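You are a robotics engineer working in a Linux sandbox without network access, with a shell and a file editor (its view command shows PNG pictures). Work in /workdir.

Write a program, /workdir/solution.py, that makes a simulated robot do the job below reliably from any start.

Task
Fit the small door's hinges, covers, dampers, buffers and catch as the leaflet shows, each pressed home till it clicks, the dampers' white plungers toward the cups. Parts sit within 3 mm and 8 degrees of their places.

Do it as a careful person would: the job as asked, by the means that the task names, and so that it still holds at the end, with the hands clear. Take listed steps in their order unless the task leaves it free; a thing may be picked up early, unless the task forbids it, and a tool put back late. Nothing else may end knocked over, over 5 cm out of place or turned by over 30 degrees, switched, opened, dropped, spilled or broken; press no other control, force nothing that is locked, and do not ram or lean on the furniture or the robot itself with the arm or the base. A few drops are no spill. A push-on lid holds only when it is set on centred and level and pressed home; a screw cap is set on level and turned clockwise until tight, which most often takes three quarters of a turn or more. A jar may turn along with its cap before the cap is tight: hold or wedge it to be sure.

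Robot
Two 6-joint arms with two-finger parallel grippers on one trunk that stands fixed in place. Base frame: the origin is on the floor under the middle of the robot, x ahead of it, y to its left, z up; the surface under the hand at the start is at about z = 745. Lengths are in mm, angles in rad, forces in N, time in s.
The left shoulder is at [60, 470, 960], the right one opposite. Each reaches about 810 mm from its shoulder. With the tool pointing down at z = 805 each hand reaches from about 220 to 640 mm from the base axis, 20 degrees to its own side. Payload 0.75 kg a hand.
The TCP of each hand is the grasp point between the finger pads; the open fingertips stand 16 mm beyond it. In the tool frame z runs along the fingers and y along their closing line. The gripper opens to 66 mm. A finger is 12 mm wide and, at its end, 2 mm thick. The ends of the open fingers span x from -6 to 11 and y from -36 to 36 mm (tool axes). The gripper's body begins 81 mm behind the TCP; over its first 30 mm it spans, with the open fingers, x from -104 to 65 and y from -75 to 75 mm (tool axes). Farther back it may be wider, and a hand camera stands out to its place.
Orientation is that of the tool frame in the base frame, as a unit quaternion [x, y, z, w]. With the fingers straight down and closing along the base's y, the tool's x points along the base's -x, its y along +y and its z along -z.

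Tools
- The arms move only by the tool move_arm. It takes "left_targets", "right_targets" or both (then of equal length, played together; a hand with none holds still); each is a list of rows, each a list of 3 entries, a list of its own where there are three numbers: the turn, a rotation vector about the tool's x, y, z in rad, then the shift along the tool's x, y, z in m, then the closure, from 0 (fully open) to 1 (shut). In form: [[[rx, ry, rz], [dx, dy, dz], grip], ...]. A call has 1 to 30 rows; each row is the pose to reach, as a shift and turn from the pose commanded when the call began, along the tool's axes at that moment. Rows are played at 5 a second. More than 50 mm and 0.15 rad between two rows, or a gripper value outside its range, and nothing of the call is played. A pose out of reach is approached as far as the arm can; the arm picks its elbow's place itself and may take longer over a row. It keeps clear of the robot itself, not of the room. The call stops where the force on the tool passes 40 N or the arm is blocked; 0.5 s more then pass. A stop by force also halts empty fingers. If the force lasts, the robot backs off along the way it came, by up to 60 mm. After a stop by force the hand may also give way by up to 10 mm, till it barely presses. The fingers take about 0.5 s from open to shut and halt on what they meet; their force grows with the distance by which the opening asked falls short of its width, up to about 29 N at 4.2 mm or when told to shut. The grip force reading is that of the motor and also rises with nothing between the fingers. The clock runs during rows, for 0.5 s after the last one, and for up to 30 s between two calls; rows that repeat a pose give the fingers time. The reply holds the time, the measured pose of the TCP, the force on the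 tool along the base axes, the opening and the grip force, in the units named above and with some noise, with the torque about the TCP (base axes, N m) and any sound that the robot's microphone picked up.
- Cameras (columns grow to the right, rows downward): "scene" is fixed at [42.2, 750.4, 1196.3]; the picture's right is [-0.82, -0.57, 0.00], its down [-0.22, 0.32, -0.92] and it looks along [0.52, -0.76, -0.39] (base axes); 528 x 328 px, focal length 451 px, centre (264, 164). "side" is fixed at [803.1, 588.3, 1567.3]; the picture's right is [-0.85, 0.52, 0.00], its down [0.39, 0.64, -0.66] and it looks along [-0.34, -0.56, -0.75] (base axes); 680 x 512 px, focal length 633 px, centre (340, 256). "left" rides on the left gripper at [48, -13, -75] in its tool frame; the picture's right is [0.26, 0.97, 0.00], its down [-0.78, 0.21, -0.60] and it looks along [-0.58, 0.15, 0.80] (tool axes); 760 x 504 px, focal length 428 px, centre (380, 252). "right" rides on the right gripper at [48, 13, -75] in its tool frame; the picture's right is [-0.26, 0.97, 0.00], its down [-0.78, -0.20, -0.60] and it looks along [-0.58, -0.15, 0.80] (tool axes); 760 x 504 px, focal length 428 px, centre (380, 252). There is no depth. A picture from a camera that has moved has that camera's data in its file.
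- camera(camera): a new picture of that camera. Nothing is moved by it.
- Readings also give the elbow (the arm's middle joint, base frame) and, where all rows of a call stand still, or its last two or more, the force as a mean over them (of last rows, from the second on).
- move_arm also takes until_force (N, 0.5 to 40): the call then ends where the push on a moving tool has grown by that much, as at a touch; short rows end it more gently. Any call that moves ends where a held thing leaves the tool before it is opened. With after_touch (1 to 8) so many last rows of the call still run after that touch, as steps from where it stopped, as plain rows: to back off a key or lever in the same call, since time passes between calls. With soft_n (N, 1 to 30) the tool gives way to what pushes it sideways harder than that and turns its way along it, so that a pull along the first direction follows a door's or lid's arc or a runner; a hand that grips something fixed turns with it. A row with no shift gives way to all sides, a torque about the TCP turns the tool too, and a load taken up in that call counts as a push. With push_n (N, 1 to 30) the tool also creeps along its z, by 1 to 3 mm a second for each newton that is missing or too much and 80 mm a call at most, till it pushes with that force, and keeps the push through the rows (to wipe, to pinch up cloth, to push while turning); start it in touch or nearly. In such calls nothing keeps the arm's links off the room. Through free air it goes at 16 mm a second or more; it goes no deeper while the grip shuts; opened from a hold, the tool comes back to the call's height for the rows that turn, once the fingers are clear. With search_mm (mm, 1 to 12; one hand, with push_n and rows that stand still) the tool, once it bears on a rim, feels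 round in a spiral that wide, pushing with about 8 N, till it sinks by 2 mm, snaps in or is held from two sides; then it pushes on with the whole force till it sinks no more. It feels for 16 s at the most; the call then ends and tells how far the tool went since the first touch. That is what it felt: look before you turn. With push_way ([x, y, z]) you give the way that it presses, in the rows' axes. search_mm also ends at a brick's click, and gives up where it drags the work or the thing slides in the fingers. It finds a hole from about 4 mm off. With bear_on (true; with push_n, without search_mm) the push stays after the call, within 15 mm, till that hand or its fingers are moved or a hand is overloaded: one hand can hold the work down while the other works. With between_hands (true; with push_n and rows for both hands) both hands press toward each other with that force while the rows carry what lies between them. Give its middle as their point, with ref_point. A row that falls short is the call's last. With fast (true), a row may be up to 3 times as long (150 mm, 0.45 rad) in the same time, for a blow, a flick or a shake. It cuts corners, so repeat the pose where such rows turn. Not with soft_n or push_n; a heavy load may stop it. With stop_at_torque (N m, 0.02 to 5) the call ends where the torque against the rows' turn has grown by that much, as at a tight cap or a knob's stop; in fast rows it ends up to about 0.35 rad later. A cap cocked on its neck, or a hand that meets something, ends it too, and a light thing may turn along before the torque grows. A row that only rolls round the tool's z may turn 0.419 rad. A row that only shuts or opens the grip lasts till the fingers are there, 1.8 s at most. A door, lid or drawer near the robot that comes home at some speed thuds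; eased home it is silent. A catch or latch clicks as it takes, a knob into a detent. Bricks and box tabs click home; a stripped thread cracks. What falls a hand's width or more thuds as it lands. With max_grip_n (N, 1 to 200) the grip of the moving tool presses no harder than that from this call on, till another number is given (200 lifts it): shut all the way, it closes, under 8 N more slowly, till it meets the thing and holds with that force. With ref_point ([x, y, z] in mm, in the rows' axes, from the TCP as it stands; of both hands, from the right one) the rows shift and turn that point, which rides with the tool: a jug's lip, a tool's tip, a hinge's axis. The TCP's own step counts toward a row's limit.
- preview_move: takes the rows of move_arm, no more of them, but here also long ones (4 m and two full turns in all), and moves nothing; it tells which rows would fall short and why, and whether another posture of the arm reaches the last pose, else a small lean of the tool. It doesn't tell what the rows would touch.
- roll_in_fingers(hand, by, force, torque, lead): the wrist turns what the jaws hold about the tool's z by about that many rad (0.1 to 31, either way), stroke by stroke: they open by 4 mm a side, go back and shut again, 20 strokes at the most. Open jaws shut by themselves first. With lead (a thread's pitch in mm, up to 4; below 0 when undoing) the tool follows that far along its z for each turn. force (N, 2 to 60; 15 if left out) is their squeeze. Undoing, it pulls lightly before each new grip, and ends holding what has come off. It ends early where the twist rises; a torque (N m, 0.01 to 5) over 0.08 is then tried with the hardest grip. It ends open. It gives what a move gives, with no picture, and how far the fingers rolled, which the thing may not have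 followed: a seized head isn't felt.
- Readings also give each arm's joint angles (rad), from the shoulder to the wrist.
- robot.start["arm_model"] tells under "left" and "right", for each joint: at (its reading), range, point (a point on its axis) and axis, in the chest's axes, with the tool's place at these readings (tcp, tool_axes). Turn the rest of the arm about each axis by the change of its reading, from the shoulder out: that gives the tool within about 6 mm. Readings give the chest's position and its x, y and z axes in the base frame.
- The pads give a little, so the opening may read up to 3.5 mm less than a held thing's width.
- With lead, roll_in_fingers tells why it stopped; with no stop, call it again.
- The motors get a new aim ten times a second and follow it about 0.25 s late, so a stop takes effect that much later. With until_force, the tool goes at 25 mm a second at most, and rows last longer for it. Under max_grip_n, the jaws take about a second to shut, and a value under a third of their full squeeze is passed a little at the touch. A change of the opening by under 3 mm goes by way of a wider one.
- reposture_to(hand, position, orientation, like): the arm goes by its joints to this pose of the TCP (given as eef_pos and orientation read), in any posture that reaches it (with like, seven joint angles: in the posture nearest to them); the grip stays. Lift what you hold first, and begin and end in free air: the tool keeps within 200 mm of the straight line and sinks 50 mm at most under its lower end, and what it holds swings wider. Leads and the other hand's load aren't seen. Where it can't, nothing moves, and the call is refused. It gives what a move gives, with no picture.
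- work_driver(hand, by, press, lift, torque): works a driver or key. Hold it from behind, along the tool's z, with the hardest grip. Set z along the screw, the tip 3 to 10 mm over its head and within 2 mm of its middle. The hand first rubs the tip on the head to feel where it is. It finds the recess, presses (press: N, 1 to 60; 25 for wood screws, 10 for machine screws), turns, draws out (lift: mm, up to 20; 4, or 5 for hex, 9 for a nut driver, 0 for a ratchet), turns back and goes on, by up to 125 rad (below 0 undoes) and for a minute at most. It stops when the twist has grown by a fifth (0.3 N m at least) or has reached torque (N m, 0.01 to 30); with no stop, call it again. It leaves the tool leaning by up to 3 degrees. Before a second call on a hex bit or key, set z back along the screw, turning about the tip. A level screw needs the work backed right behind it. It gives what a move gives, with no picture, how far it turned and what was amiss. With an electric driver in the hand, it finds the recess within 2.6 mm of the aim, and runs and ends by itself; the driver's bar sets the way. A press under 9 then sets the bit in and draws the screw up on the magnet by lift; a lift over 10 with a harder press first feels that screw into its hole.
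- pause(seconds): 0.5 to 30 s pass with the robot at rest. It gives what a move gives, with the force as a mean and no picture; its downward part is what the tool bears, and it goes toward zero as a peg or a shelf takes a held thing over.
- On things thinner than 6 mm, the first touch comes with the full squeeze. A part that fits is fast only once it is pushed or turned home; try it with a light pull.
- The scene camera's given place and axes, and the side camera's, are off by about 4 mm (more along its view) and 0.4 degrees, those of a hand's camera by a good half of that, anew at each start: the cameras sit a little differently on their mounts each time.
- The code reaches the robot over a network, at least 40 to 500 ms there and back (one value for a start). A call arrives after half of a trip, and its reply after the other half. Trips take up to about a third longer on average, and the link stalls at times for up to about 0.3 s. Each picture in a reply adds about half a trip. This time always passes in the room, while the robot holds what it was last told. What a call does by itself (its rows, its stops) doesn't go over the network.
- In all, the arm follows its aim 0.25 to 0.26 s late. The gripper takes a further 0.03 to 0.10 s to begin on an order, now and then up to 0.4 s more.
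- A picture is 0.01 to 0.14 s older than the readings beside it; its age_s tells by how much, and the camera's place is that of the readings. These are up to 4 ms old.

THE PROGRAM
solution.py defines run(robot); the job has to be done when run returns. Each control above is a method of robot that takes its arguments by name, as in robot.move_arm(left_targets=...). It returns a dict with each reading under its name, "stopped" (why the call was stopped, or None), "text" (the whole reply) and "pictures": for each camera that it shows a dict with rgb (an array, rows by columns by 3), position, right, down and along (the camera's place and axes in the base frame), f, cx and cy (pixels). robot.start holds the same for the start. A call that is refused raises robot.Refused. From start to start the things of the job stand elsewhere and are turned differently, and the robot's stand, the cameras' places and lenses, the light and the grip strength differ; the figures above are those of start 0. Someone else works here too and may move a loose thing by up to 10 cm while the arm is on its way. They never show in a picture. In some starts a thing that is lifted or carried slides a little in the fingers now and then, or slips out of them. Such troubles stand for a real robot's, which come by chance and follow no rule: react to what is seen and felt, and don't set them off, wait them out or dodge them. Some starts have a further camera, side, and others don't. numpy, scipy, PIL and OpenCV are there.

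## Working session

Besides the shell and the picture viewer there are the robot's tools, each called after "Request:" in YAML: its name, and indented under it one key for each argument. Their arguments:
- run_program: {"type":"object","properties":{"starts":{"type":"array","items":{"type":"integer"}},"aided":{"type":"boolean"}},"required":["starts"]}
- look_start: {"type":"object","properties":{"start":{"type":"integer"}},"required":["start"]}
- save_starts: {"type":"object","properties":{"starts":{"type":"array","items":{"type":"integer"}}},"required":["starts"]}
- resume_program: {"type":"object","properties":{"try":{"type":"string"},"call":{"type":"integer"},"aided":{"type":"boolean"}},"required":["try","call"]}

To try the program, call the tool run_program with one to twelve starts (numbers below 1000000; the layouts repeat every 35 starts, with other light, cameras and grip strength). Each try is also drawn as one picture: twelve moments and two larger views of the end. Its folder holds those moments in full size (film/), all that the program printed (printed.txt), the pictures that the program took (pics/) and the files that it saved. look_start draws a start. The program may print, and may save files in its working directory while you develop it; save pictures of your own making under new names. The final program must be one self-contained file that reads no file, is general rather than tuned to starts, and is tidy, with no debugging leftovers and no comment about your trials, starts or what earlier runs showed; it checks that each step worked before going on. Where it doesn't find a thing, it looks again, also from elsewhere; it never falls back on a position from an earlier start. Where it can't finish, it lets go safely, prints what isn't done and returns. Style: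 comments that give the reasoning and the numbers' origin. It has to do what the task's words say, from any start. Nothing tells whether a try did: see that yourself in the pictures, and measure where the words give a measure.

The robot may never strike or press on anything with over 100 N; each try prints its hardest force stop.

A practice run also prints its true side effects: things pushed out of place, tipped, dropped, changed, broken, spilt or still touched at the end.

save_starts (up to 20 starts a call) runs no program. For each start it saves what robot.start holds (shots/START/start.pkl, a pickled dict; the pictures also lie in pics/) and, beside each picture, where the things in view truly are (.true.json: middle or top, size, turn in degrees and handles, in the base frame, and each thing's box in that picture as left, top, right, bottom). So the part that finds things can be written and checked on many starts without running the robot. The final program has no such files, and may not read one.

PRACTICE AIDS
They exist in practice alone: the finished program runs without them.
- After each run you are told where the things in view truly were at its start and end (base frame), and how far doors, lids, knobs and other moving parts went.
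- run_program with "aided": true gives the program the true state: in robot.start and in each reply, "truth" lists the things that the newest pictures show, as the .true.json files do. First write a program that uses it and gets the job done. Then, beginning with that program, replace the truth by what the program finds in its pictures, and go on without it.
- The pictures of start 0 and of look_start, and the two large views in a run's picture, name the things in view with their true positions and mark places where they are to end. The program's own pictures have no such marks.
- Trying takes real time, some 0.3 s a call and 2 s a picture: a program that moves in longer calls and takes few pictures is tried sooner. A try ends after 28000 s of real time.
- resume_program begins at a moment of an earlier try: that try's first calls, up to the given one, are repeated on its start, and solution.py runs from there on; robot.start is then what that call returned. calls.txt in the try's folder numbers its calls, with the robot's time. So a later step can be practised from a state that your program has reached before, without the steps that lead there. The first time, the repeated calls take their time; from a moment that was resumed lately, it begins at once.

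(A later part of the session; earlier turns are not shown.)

```bash
cd /workdir; wc -l src/*; cat /tmp/r.sh; ls
```

```text
    11 src/_head.txt
   192 src/a_geom.py
   204 src/b_models.py
   244 src/c_view.py
   342 src/d_arm.py
   219 src/e_parts.py
   182 src/f_plan.py
   239 src/g_cell.py
   561 src/i_job.py
  2194 total
#!/bin/bash
cd /workdir/dev; OMP_NUM_THREADS=1 PYTHONPATH=$PYTHONPATH:/workdir/dev python3 "$@"
__pycache__
dev
mont.py
pics
runs
shots
solution.py
src
src_v0
src_v1
src_v2
src_v3
src_v4
src_v5
src_v6
start0
summ.py
summ.txt
v
```

```bash
cd /workdir; cat src/i_job.py
```

```text
# ----------------------------------------------------------------- the job

class Move:
    """One carry: the arm, its grasp and the skew with which it takes the part, and the tool's poses at both ends.

    Without a target the part is just put somewhere else, in the hope that it lies better there.
    """

    def __init__(self, cost, arm, grasp, skew, source, target, seating):
        self.cost, self.arm, self.grasp, self.skew = cost, arm, grasp, skew
        self.source, self.target, self.seating = source, target, seating


class Job(Cell):
    """Planning the carries, and making them."""

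    CARRY = 6.      # the cost of setting a part down and taking it up again
    # The attitudes in which a part may be set down: its direction that points up, the cost,
    # and whether it settles so even if it is let go of 20 degrees askew.
    RESTS = {HINGE: [(HINGE.rests[0], 0, True)], COVER: [(Z, 0, True)],
             DAMPER: [(Z, 0, True), (Y, 0, True), (-Y, 0, True), (X, 3, False)],
             BUFFER: [(X, 0, True), (Z, 1.5, False)],
             CATCH: [(CATCH.rests[2], 0, True), (X, .5, True), (Z, .5, False)]}
    # N: parts snap at 5 to 10, and slide in the fingers from 14 on. From 15 on, a push on a hinge's arm
    # (or on its damper) levers the hinge out again.
    PUSH = 12
    # Where the shut fingertips press on a part that stands in its seat, and how hard at the most.
    CROWN = {HINGE: ((10, 0, 1.5), 22), COVER: ((0, 0, 5.6), 20), DAMPER: ((4, 0, 13.2), 13),
             BUFFER: ((0, 0, 9.5), 20), CATCH: ((0, 0, 9), 20)}

    ELBOW_ROOM = .06      # rad that the joints should have left at a seat: pressing takes about that of the shoulder
    FAR = 660             # mm from the shoulder, beyond which the hand has to lean outward and has few grasps left
    PATIENCE = 24         # steps for one seat; turning a part over takes three

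    def __init__(self, robot, jig, leaflet):
        super().__init__(robot, jig, leaflet)
        self.seats, self.first_jig = seats(), jig

    def spots(self, part):
        """Free, flat places to set a part down on: three before the door, and one beyond each end of the board."""
        relief, size = self.relief(part), max(part.kind.radius, 32)
        others = np.array([p.middle[:2] for p in self.parts if p is not part] + [[1e3, 0]])
        places = np.array([(x, y, TABLE) for x in range(-265, 1, 10) for y in range(-480, 481, 20)], float)
        merit = np.minimum(norm(places[:, None, :2] - others).min(1), 130)
        merit -= 1e3 * (relief.gap(places[:, None], 40) < -.1)
        front, end = BOARD_BOX[0] - 12 - size, BOARD_BOX[3] + 30 + size
        return [places[(merit - norm((places[:, :2] - wanted) * [.6, .3])).argmax()]
                for wanted in ((front, -220), (front, 0), (front, 220), (-80, -end), (-80, end))]

    def placings(self, part):
        """The poses in which the part may be set down, with their costs and whether they may be askew."""
        kind, relief, found = part.kind, self.relief(part), []
        for spot, (up, cost, askew) in itertools.product(self.spots(part), self.RESTS[kind]):
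            for yaw in range(0, 1 if kind.axial and up[2] == 1 else 360, 30):
                R = turn(Z, yaw) @ frame(up, [1, .01, .02]).T
                T = pose(R, spot - [*(R @ kind.middle)[:2], (kind.corners @ R[2]).min()])
                if relief.gap(apply(T, kind.skin[::20]), 6) > -.5:
                    found.append((T, cost, askew))
        return found

    def plan(self, part, seat, aside=False):
        """The first carry of the cheapest way into the seat, with up to three stops on the table; or None.

        With aside, that first carry is to end on the table.
        """
        kind, grasps, relief = part.kind, GRASPS[part.kind], self.relief(part)

        def options(T, wanted=True, skew=np.eye(4)):
            """Costs and tool poses of all grasps at T, for one arm after the other."""
            found = [grasp_costs(arm, kind, T, relief, wanted, skew) for arm in self.arms]
            return np.array([f[0] for f in found]), np.array([f[1] for f in found])

        def best(ends):
            """An end gives, for each arm and grasp, the cost from the carry's end on and the tool's pose there."""
            starts, later = np.array([take[0] for take in takes]), np.array([end[0] for end in ends])
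            costs = starts.min(0) + grasps.costs + later.min(0)
            side, grasp = i = np.unravel_index(costs.argmin(), costs.shape)
            (_, sources, skew), (_, targets, seating) = takes[starts.argmin(0)[i]], ends[later.argmin(0)[i]]
            return Move(costs[i], self.arms[side], grasp, skew, sources[i], targets and targets(side, grasp), seating)

        def stop(costs, tools, askew):
            """The costs of setting the part down at a placing, square or askew, and the tool's pose for that."""
            extra = np.where(askew or grasps.ASKEW == 0, .6 * np.abs(grasps.ASKEW), np.inf)
            costs = costs[:, grasps.neighbours] + extra[:, None]
            swung = costs.argmin(1)
            return costs.min(1), lambda side, grasp: tools[side, grasps.neighbours[swung[side, grasp], grasp]]

        takes = [(*options(part.pose), np.eye(4))]
        # The fingertips may come down on the door a little early, for a part in a hole can be let go of and poked.
        early = shift(0, 0, 0 if kind is COVER else 1)
        seating, targets = options(early @ seat, grasps.seating > 0)
        ends = [(seating + (np.inf if aside else 0), lambda *i: inv(early) @ targets[i], True)]
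        if best(ends).cost > self.CARRY + 2:
            placings = self.placings(part)
            tables = [options(T) for T, _, _ in placings]
            stops = [stop(*table, askew) for table, (_, _, askew) in zip(tables, placings)]
            price = self.CARRY + np.array([cost for _, cost, _ in placings])[:, None, None]
            taking, leaving = (np.array([costs for costs, _ in each]) for each in (tables, stops))
            onward = seating
            for _ in range(3):
                rest = price + (taking + grasps.costs + onward).min((1, 2), keepdims=True)      # from each placing on
                onward = np.minimum(seating, (leaving + rest).min(0))
            ends += [(costs + later, tools, False) for (costs, tools), later in zip(stops, rest)]
            if best(ends).cost > 2 * self.CARRY:
                for skew, cost in SKEWS:
                    costs, tools = options(part.pose, skew=skew)
                    takes.append((costs + cost, tools, skew))
            if np.isfinite(seating).any():
                # The last resort is to tip it as far upright as may be, on its far end, and to let it topple.
                ways = grasps.tools[:, :3, 2]
                ahead = ((kind.middle - grasps.tools[:, :3, 3]) * ways).sum(1)
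                ends.append((np.tile(55 + angle(ways, -kind.rests[0]) / 7 - ahead / 10, (2, 1)), None, False))
        move = best(ends)
        return move if np.isfinite(move.cost) else None

    def refit(self, part, views):
        """The best fit of a part near where it was last seen."""
        kind = part.kind
        fit = Fit(kind, part.pose, views, (2, 2, 1.4, 1, .7, .5))
        if fit.share < kind.plain + .1 or kind.axial:
            fit = max(fit, search(kind, views, part.middle, .5 * kind.radius + 6) or fit, key=lambda fit: fit.merit)
        if kind is COVER:
            fit = lay_flat(fit, views, part.pose, self.relief(part))
        self.note('located', kind.name, round(fit.share, 2), fit.matched.round(), np.round(apart(kind, fit.pose, part.pose), 1), fit.pose)
        if fit.share < kind.plain - .15:
            part.lost = True
            raise Setback(f'the {kind.name} is not where it was')
        return fit

    def shut(self, arm, width, over=2.):
        """Shuts the fingers gently on something this wide; False if they end otherwise. The pads give by 3.5 mm."""
        arm.set_grip(*(width + np.array([4, 1, -2, -5, -5])), 0, 0)
        self.note('closed', arm.opening, width)
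        return -4.5 < arm.opening - width < over

    def pick(self, part, move, views):
        arm, kind, tool = move.arm, part.kind, move.source
        width, relief = GRASPS[kind].widths[move.grasp], self.relief(part)
        spare = next((s for s in (14, 10, 7) if relief.gap(apply(tool, finger_points(width + s)), 2) > .7), 5)
        # The fingers come down along the part's sides, which need not be upright.
        across = (tool @ inv(move.skew))[:3, 1]
        slant = across * [1, 1, 0] * across[2] / (across[2] ** 2 - 1)
        arm.tried.append(tool)
        arm.set_grip(width + spare)
        self.travel(arm, shift(30 * Z + 20 * slant) @ tool)
        # A last look: someone may have moved it meanwhile.
        fit = Fit(kind, part.pose, views + [self.look(arm, part)], (1.4, 1, .5))
        self.note('last look', fit.matched.round(), fit.total.round(), inv(part.pose) @ fit.pose)
        if fit.matched[-1] < .35 * fit.total[-1] - 3:
            raise Setback(f'the {kind.name} has moved')
        tool, part.pose = fit.pose @ inv(part.pose) @ tool, fit.pose
        self.heard.clear()
        arrived = arm.lower(tool, within=min(.15 * spare, 1.2), level=.8, slant=slant)
        if not arrived and (arm.tool() - tool)[2, 3] > 2.5:
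            raise Setback(f'the fingers met something over the {kind.name}')
        for _ in range(4):      # the joints run on a little after each step
            arm.relax()
            off = apply(arm.tool(), NIP) - apply(tool, NIP)
            if abs(off[2]) < 1 and norm(off[:2]) < 2:
                break
            arm.lower(tool, within=1.2, level=.8, slant=slant)
        if not self.shut(arm, width, 2 + 15 * norm(rotvec(move.skew[:3, :3]))):
            raise Setback(f'the fingers missed the {kind.name}')
        # The fingers have centred the part between them, whatever their own error was.
        error = inv(arm.tool()) @ tool
        arm.load, arm.hold = part, shift(error[:3, 3] * [1, 0, 1]) @ inv(GRASPS[kind].tools[move.grasp])
        part.pokes, part.fast = 0, False
        arm.line(shift(0, 0, 15) @ arm.tool(), 5)
        self.check_grip(arm)

    def find_hold(self, arm, eyes, trusting=True):
        """Measures how the part sits in the fingers, where it may have slid; False if it is not seen there."""
        self.check_grip(arm)
        part, kind = arm.load, arm.load.kind
        views, reaches = self.looks(eyes, part), (3, 2, 1.4, 1, .7, .5)
        part.pose = arm.tool() @ arm.hold
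        # The pads leave it free to slide along them and to swing about the closing line.
        carry = adjoint(inv(arm.hold) @ shift(NIP))
        firm = carry @ spread([.6, 1, .6], .4) @ carry.T
        slid = carry @ spread([1.5, 8, 1.5], [2.5, .8, 2.5]) @ carry.T
        fit = Fit(kind, part.pose, views, reaches, (part.pose, slid))
        if fit.share < kind.plain:
            guesses = [arm.tool() @ shift(NIP + [x, 0, z]) @ pose(turn(Y, swing)) @ shift(-NIP) @ arm.hold
                       for x in (-5, 0, 5) for z in (-4, 0, 4, 8) for swing in (-30, -15, 0, 15, 30)]
            fit = max([fit] + [Fit(kind, g, views, reaches, (g, slid)) for g in guesses], key=lambda fit: fit.merit)
            fit = Fit(kind, fit.pose, views, reaches[1:], (fit.pose, slid))
        self.note('hold', kind.name, (fit.matched / (fit.total + 1e-9)).round(2), fit.total.round(), inv(part.pose) @ fit.pose, np.sqrt(fit.doubt.diagonal()[3:]), arm.opening)
        if trusting:      # unless the pictures speak against it, it still sits as it was taken
            unmoved = Fit(kind, part.pose, views, reaches[2:], (part.pose, firm))
            self.note('firm', (unmoved.matched / (unmoved.total + 1e-9)).round(2), inv(part.pose) @ unmoved.pose)
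            fit = unmoved if unmoved.share > fit.share - .04 else fit
        seen = fit.share > kind.plain - .2
        if seen:
            part.pose, arm.hold = fit.pose, inv(arm.tool()) @ fit.pose
        return seen

    def let_go(self, arm):
        """Opens the fingers a little and lifts the hand off. Any move before they are open could pull a part out."""
        if arm.load:
            arm.load.pose, arm.load = arm.tool() @ arm.hold, None
        arm.set_grip(*(arm.opening + np.array([0, 3, 9, 9])))
        arm.relax()
        arm.line(shift(0, 0, 25) @ arm.tool(), 6)

    def hand_cost(self, arm, tools, leeway=1., least=.02):
        """What it costs to have the loaded hand there; its fingers may reach too low by leeway mm."""
        return posture_cost(arm, tools, least) + crowding_cost(
            self.relief(), shift(0, 0, leeway) @ tools, np.full(len(tools), arm.opening - 2))

    def grounded(self, arm, tools):
        """These poses, raised or lowered till the held part or a fingertip is on the table."""
        points = np.r_[apply(arm.hold, arm.load.kind.corners), finger_points(arm.opening)]
        tools = tools.copy()
        tools[..., 2, 3] += TABLE - apply(tools, points)[..., 2].min(-1)
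        return tools

    def set_down(self, arm, tool):
        """Puts the held part on the table, with the hand at about this pose."""
        goal = tool @ arm.hold
        self.travel(arm, shift(0, 0, 25) @ tool)
        self.find_hold(arm, [arm])
        # A part that has slid is set down as it now sits, unless the hand can follow it.
        following = self.grounded(arm, goal @ inv(arm.hold))
        tool = following if np.isfinite(self.hand_cost(arm, following[None]))[0] else self.grounded(arm, tool)
        self.heard.clear()
        arm.lower(tool, short=-1.5, within=2)
        self.let_go(arm)

    def put_away(self, arm):
        """Sets the held part on a free spot, as nearly upright as the hand can turn it, or else in another rest."""
        kind = arm.load.kind
        tools = self.grounded(arm, np.array([
            pose(upright(lean, toward, roll), spot) for spot in self.spots(arm.load)
            for lean in (0, 10, 20, 30, 40, 48, 55) for toward in range(0, 360, 30) for roll in range(0, 360, 30)]))
        tilts = np.arccos(np.clip((tools @ arm.hold)[:, 2, :3] @ kind.rests.T, -1, 1))
        tilts = 6 * np.minimum(tilts[:, 0], 1.5 + tilts.min(1))
        best = np.argsort(posture_cost(arm, tools, .03) + tilts)[:1500]
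        costs = self.hand_cost(arm, tools[best], least=.03) + tilts[best]
        costs[self.relief().gap(apply(tools[best] @ arm.hold, kind.skin[::40]), 6) < -.5] = np.inf
        if not np.isfinite(costs).any():
            raise Setback('no place to set it down')
        arm.tried.append(tools[best[costs.argmin()]])
        self.set_down(arm, arm.tried[-1])

    def aim_at(self, arm, seat):
        """The tool's pose that has the held part in its seat. At the end of its reach it may be a few degrees off."""
        kind = arm.load.kind
        goal = aligned(kind, seat.pose, arm.tool() @ arm.hold)
        tilts = np.array([(0, 0, 0)] + [way * size for size in (2, 4) for way in circle(0, 0, 0, 1, 8)])
        tools = np.array([goal @ pose(rot(np.radians(tilt))) @ inv(arm.hold) for tilt in tilts])
< truncated lines 253-273 >
...old(arm, eyes, attempt == 0) and -3 < arm.opening - width < .8):
                    raise Setback(f'the {kind.name} does not sit squarely in the fingers')
                tool = shift(nudge) @ self.aim_at(arm, seat)
                if turned or norm(rotvec(tool[:3, :3].T @ arm.tool()[:3, :3])) < .06:
                    break
                arm.line(shift(0, 0, kind.depth + 9) @ tool)      # turn first, and measure anew
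            point = apply(arm.hold, tip)

            def entered():
                return kind.depth + seat.pose[2, 3] - (arm.tool() @ arm.hold)[2, 3]

            # Only the chamfers, about 1 mm wide, guide it in. On the rim it is not pressed: it would swing.
            self.heard.clear()
            if arm.lower(tool, point, kind.depth + 1, .35):
                arm.lower(tool, point, max(kind.depth - 3.5, 0), .5)
            if entered() > 3 and kind.depth > 5:
                arm.lower(tool, point, 1.5, 1.5)
            elif entered() > .8:
                arm.press(point, 6)
            inside = entered() > min(3.5, kind.depth - 2.5)
            if inside:
                arm.press(point, self.PUSH)
            self.note('inserted', kind.name, attempt, inside, self.heard, inv(aligned(kind, seat.pose, part.pose)) @ arm.tool() @ arm.hold)
            # What stands in its seat can be let go of and poked. A cover or a damper has 1 mm to spare sideways.
            beside = norm((arm.tool() @ arm.hold - seat.pose)[:2, 3]) > 1
            if self.heard or (inside and not (clip and beside and attempt < len(nudges) - 1)):
                break
            arm.relax()
            arm.line(shift(0, 0, kind.depth + 8) @ tool, 5)
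        else:
            if kind is COVER:      # it rides so high only on its back
                arm.hold = arm.hold @ half_turn(kind, Y)
            raise Setback(f'the {kind.name} does not enter')
        self.let_go(arm)
        self.examine(part, seat, eyes, self.heard == {'snap'})

    def fingering(self, point):
        """The easiest way to set shut fingertips on this point: the arm, the tool's pose and its lowest tip; or None."""
        corners, choices, costs = finger_points(0), [], []
        corners = corners[corners[:, 2] == FINGER_TIP]
        for arm in self.arms:
            turns = [upright(lean, arm.bearing(point) + swing, roll)
                     for lean in range(0, 61, 3) for swing in (-25, 0, 25) for roll in range(-90, 91, 30)]
            tips = [corners[corners @ R[2] < (corners @ R[2]).min() + .6].mean(0) for R in turns]
            tools = np.array([pose(R, point - R @ tip) for R, tip in zip(turns, tips)])
            choices += [(arm, tool, tip) for tool, tip in zip(tools, tips)]
            costs += list(posture_cost(arm, shift(0, 0, -2) @ tools, .005) + 2 * tools[:, 2, 0] ** 2 +
                          crowding_cost(self.relief(), shift(0, 0, 3) @ tools, np.zeros(len(tools))))
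        return choices[np.argmin(costs)] if np.isfinite(costs).any() else None

    def touch(self, arm, tool, tip):
        """Brings the shut fingertips down on what they are to press."""
        self.note('poke', arm.name, angle(tool[:3, 2], -Z).round(), tip, apply(tool, tip))
        arm.tried.append(tool)
        arm.open_wide()
        self.travel(arm, shift(0, 0, 25) @ tool)
        self.look(arm)
        arm.set_grip(0, 0)
        self.heard.clear()
        if arm.lower(tool, tip, 2, .7):
            arm.lower(tool, tip, -1, 1.2)

    def rake(self, part):
        """Drags a part that is at the end of the reach nearer, with the fingertips on its top; False if it cannot."""
        radius, middle, ground = part.kind.radius, part.middle, self.relief(part)
        away = min((arm.toward(middle) for arm in self.arms), key=norm)
        if norm(away) < self.FAR:
            return False
        skin, ways = apply(part.pose, part.kind.skin[::15]), []
        for swing in range(-60, 61, 15):      # each way goes on till the part would meet something
            steps = np.arange(4, 90, 4)[:, None] * (turn(Z, swing) @ -unit(away))
            free = np.cumprod(ground.gap(skin + steps[:, None], 2) > -1.5).sum()
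            ways.append(steps[free - 1] * (free > 0))
        way = min(ways, key=lambda way: norm(away + way) + .25 * norm(way))
        # Pressed on the far side of its top, the part slides; on the near side it rolls over, which also brings it nearer.
        tops = middle + np.r_[np.zeros((1, 3)), circle(0, 0, 0, .3 * radius, 12)]
        tops[:, 2] -= self.relief().gap(tops[:, None], 0)
        tops = tops[(tops[:, 2] > middle[2]) & (self.relief().gap(tops[:, None], 1) > -1.5)]
        found = norm(away) - norm(away + way) > 10 and next(
            filter(None, map(self.fingering, tops[np.argsort(tops @ way)])), None)
        if not found:
            return False
        arm, tool, tip = found
        part.rakes += 1
        self.touch(arm, tool, tip)
        arm.press(tip, 5)
        part.pose = shift(arm.draw(way, 4)) @ part.pose
        arm.line(shift(0, 0, 25) @ arm.tool(), 6)
        return True

    def poke(self, part, seat):
        """Presses a part that stands in its seat with the shut fingertips."""
        crown, most = self.CROWN[part.kind]
        crown = apply(part.pose, np.array(crown))
        crown[2] -= min(self.relief().gap(crown[None], 1) + 1, 0)      # a hinge may already wear its cover
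        part.pokes += 1
        found = self.fingering(crown)
        if not found:
            raise Setback(f'no way to press the {part.kind.name}')
        arm, tool, tip = found
        self.touch(arm, tool, tip)
        arm.press(tip, most)
        pressed = arm.force[2] > .8 * most and norm((apply(arm.tool(), tip) - crown)[:2]) < 4
        self.note('poked', self.heard, apply(arm.tool(), tip) - crown, arm.force)
        arm.relax()
        arm.line(shift(0, 0, 25) @ arm.tool(), 6)
        self.examine(part, seat, [], self.heard == {'snap'}, pressed)
        if part.pokes == 2 and not part.fast:
            part.refusals += 1
            if part.kind is COVER and part.refusals % 2 == 0:      # then its long lip is on the wrong side
                part.pose = part.pose @ half_turn(COVER, Z)

    def examine(self, part, seat, eyes, snapped, pressed=False):
        """Looks whether a part is home.

        A snap is not always heard; one that has not snapped springs back by 1.3 mm, however hard it was pressed.
        """
        kind, goal = part.kind, aligned(part.kind, seat.pose, part.pose)

        def seated(views):
            return Fit(kind, goal, views, (3, 2, 1.4, 1, .7, .5), (goal, spread(6, 3)))

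        fit = seated(self.looks(eyes, part)) if len(eyes) > 1 else None
        if fit is None or fit.share < kind.plain:
            views = self.inspect(apply(goal, kind.middle), part)
            fit = seated(views)
            if fit.share < kind.plain - .08:
                self.note('not seated?', round(fit.share, 2), inv(goal) @ fit.pose)
                fit = self.refit(part, views)
        part.pose = fit.pose
        proud = part.pose[2, 3] - seat.pose[2, 3]
        part.fast = alike(kind, part.pose, seat.pose, 3, 6) and (snapped or (pressed and proud < .7))
        self.note('RESULT', kind.name, part.fast, self.heard, (fit.matched / (fit.total + 1e-9)).round(2), inv(aligned(kind, seat.pose, part.pose)) @ part.pose)

    def standing(self, seat):
        """The part that stands in this seat, pressed home or not; or None."""
        for part in self.parts:
            if part.kind is seat.kind and not part.lost and all(part is not arm.load for arm in self.arms):
                off = (part.pose - seat.pose)[:3, 3]
                if part.fast and norm(off) < 10 or (norm(off[:2]) < 2.5 and off[2] < max(part.kind.depth - 2, 2.5) and
                                                    apart(part.kind, part.pose, seat.pose)[1] < 14):
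                    return part
        return None

    def pull_nearer(self, seat):
        """Slides the jig a little toward the nearer arm if this seat is at the very end of its reach.

        The hand takes the post at that end of the board and pulls straight away from the jig's middle.
        Each mm frees 0.006 rad. The jig may end 50 mm from where it was; 38 leave room for the error.
        """
        grasps = GRASPS[seat.kind]
        tools = likenesses(seat.kind, seat.pose)[:, None] @ grasps.tools[grasps.seating > 0]
        rooms = [arm.room(arm.solve(tools[tools[..., 2, 2] < -.6])).max() for arm in self.arms]
        self.note('room', np.round(rooms, 3))
        wanted = min((2 * self.ELBOW_ROOM - max(rooms)) / .006, 38 - norm((self.jig - self.first_jig)[:2, 3]))
        if max(rooms) > self.ELBOW_ROOM or wanted < 8:
            return
        arm = self.arms[np.argmax(rooms)]
        post, width = np.array([-139.9, arm.side * 245, -5]), 16.
        tools = np.array([pose(R, post - R @ NIP) for R in (upright(lean) for lean in range(-30, 31, 10))])
        costs = posture_cost(arm, tools) + crowding_cost(self.relief(), tools, np.full(len(tools), width + 6))
        if not np.isfinite(costs).any():
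            return
        tool, way = tools[costs.argmin()], unit((post - [-25, 0, 0]) * [1, 1, 0])
        arm.set_grip(width + 10)
        self.travel(arm, shift(0, 0, 30) @ tool)
        self.look(arm)
        self.heard.clear()
        if not (arm.lower(tool, within=1, level=2) and self.shut(arm, width)):
            raise Setback('the fingers missed the post')
        self.jig_slid(shift(arm.draw(wanted * way)))
        self.let_go(arm)
        self.shaken = True
        self.inspect(post + [70, 0, 0])

    def loose(self, seat):
        """The parts that stand in no other seat than this."""
        taken = [self.standing(other) for other in self.seats if other is not seat]
        return [part for part in self.parts if not part.lost and part not in taken]

    def carry(self, seat):
        """One carry toward filling this seat."""
        kind = seat.kind
        self.pull_nearer(seat)
        # First comes what is in the way, or could not be taken any more once the seat is filled.
        outline = apply(seat.pose, kind.skin[::40])[:, None, :2]
        near = [p for p in self.loose(seat) if norm(outline - apply(p.pose, p.kind.skin[::40])[:, :2]).min() < 15]
        strays = [p for p in near if p.kind is not kind and p.shifts < 2]
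        parts = strays[:1] or [p for p in near if p.kind is kind] or [p for p in self.loose(seat) if p.kind is kind]
        if not parts:
            raise Setback(f'no {kind.name} is in sight')
        place = next(s for s in self.undone() if s.kind is strays[0].kind).pose if strays else seat.pose
        moves = [self.plan(part, place) for part in parts * (len(parts) > 1)]
        part = parts[np.argmin([move.cost if move else 1e3 + self.dice.random() for move in moves] or 0)]
        part.shifts += bool(strays)
        views = self.inspect(part.middle, part)
        part.pose = self.refit(part, views).pose
        move = self.plan(part, place, bool(strays))
        awkward = move is None or move.target is None or not np.allclose(move.skew, np.eye(4))
        if awkward and part.rakes < 4 and self.rake(part):
            return
        if move is None:
            raise Setback(f'no way to take the {part.kind.name}')
        self.note('move', part.kind.name, move.arm.name, round(move.cost, 1), move.seating, move.grasp, 'skew', np.degrees(rotvec(move.skew[:3, :3])).round(), 'leans', angle(move.source[:3, 2], -Z).round(), move.target is not None and angle(move.target[:3, 2], -Z).round())
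        self.pick(part, move, views)
        if move.target is None:
            return self.put_away(move.arm)
        grasps = GRASPS[part.kind]
        tool = move.target @ inv(move.arm.hold @ grasps.tools[move.grasp])
        if move.seating:
            self.insert(move.arm, seat, tool, grasps.widths[move.grasp])
        else:
            self.set_down(move.arm, tool)

    def free_hands(self):
        """After a setback: what is still held is put away, and the hands are lifted clear."""
        for arm in self.arms:
            try:
                self.check_grip(arm)
                if arm.load:
                    self.put_away(arm)
            except Setback as setback:
                self.note('in free_hands', setback)
                if arm.load:      # down as far as it goes, wherever that is
                    self.heard.clear()
                    arm.lower(shift(0, 0, -self.headroom(arm, arm.tool())) @ arm.tool(), within=3)
            if arm.load or arm.grip > .95:
                self.let_go(arm)

    def fill(self, seat):
        """One step toward having a part home in this seat."""
        self.free_hands()
        wanted = [each.kind for each in self.seats]
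        if any(part.lost for part in self.parts) or all(part.kind is not seat.kind for part in self.loose(seat)):
            self.survey(wanted)
            if len(self.parts) < len(wanted):
                self.survey(wanted)
        part = self.standing(seat)
        if part and part.pokes < 2:
            self.poke(part, seat)
        else:
            self.carry(seat)

    def undone(self):
        return [seat for seat in self.seats if not getattr(self.standing(seat), 'fast', False)]

    def attempt(self, step, *arguments):
        """Takes a step; False if it ends in a setback."""
        try:
            step(*arguments)
        except (Setback, np.linalg.LinAlgError) as setback:
            print('setback:', setback)
            return False
        return True

    def withdraw(self):
        self.free_hands()
        for arm in self.arms:
            self.park(arm)

    def work(self):
        """Fills the seats in their order, and stops at one that will not be filled."""
        while self.undone() and self.undone()[0].tries < self.PATIENCE:
            seat = self.undone()[0]
            seat.tries += 1
            self.note('step', seat)
            self.attempt(self.fill, seat)
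        for _ in range(3):
            if self.attempt(self.withdraw):
                break


def run(robot):
    pictures = robot.start['pictures']
    fixed = [name for name in ('scene', 'side') if name in pictures]
    views = [View(pictures[name]) for name in fixed]
    # If the first pictures do not show the jig and its leaflet: new ones, and then the hands' cameras too.
    for again in (fixed, fixed + list(HANDS), []):
        jig = find_jig(views)
        leaflet = None if jig is None else find_leaflet(views, jig)
        if leaflet is not None:
            break
        views = [View(robot.camera(camera=name)['pictures'][name]) for name in again]
    else:
        return print('Nothing is done: the jig and its leaflet are not in sight.')
    job = Job(robot, jig, leaflet)
    job.work()
    undone = ', '.join(seat.name for seat in job.undone())
    print(f'Not done: {undone}.' if undone else 'All parts are home.')
```

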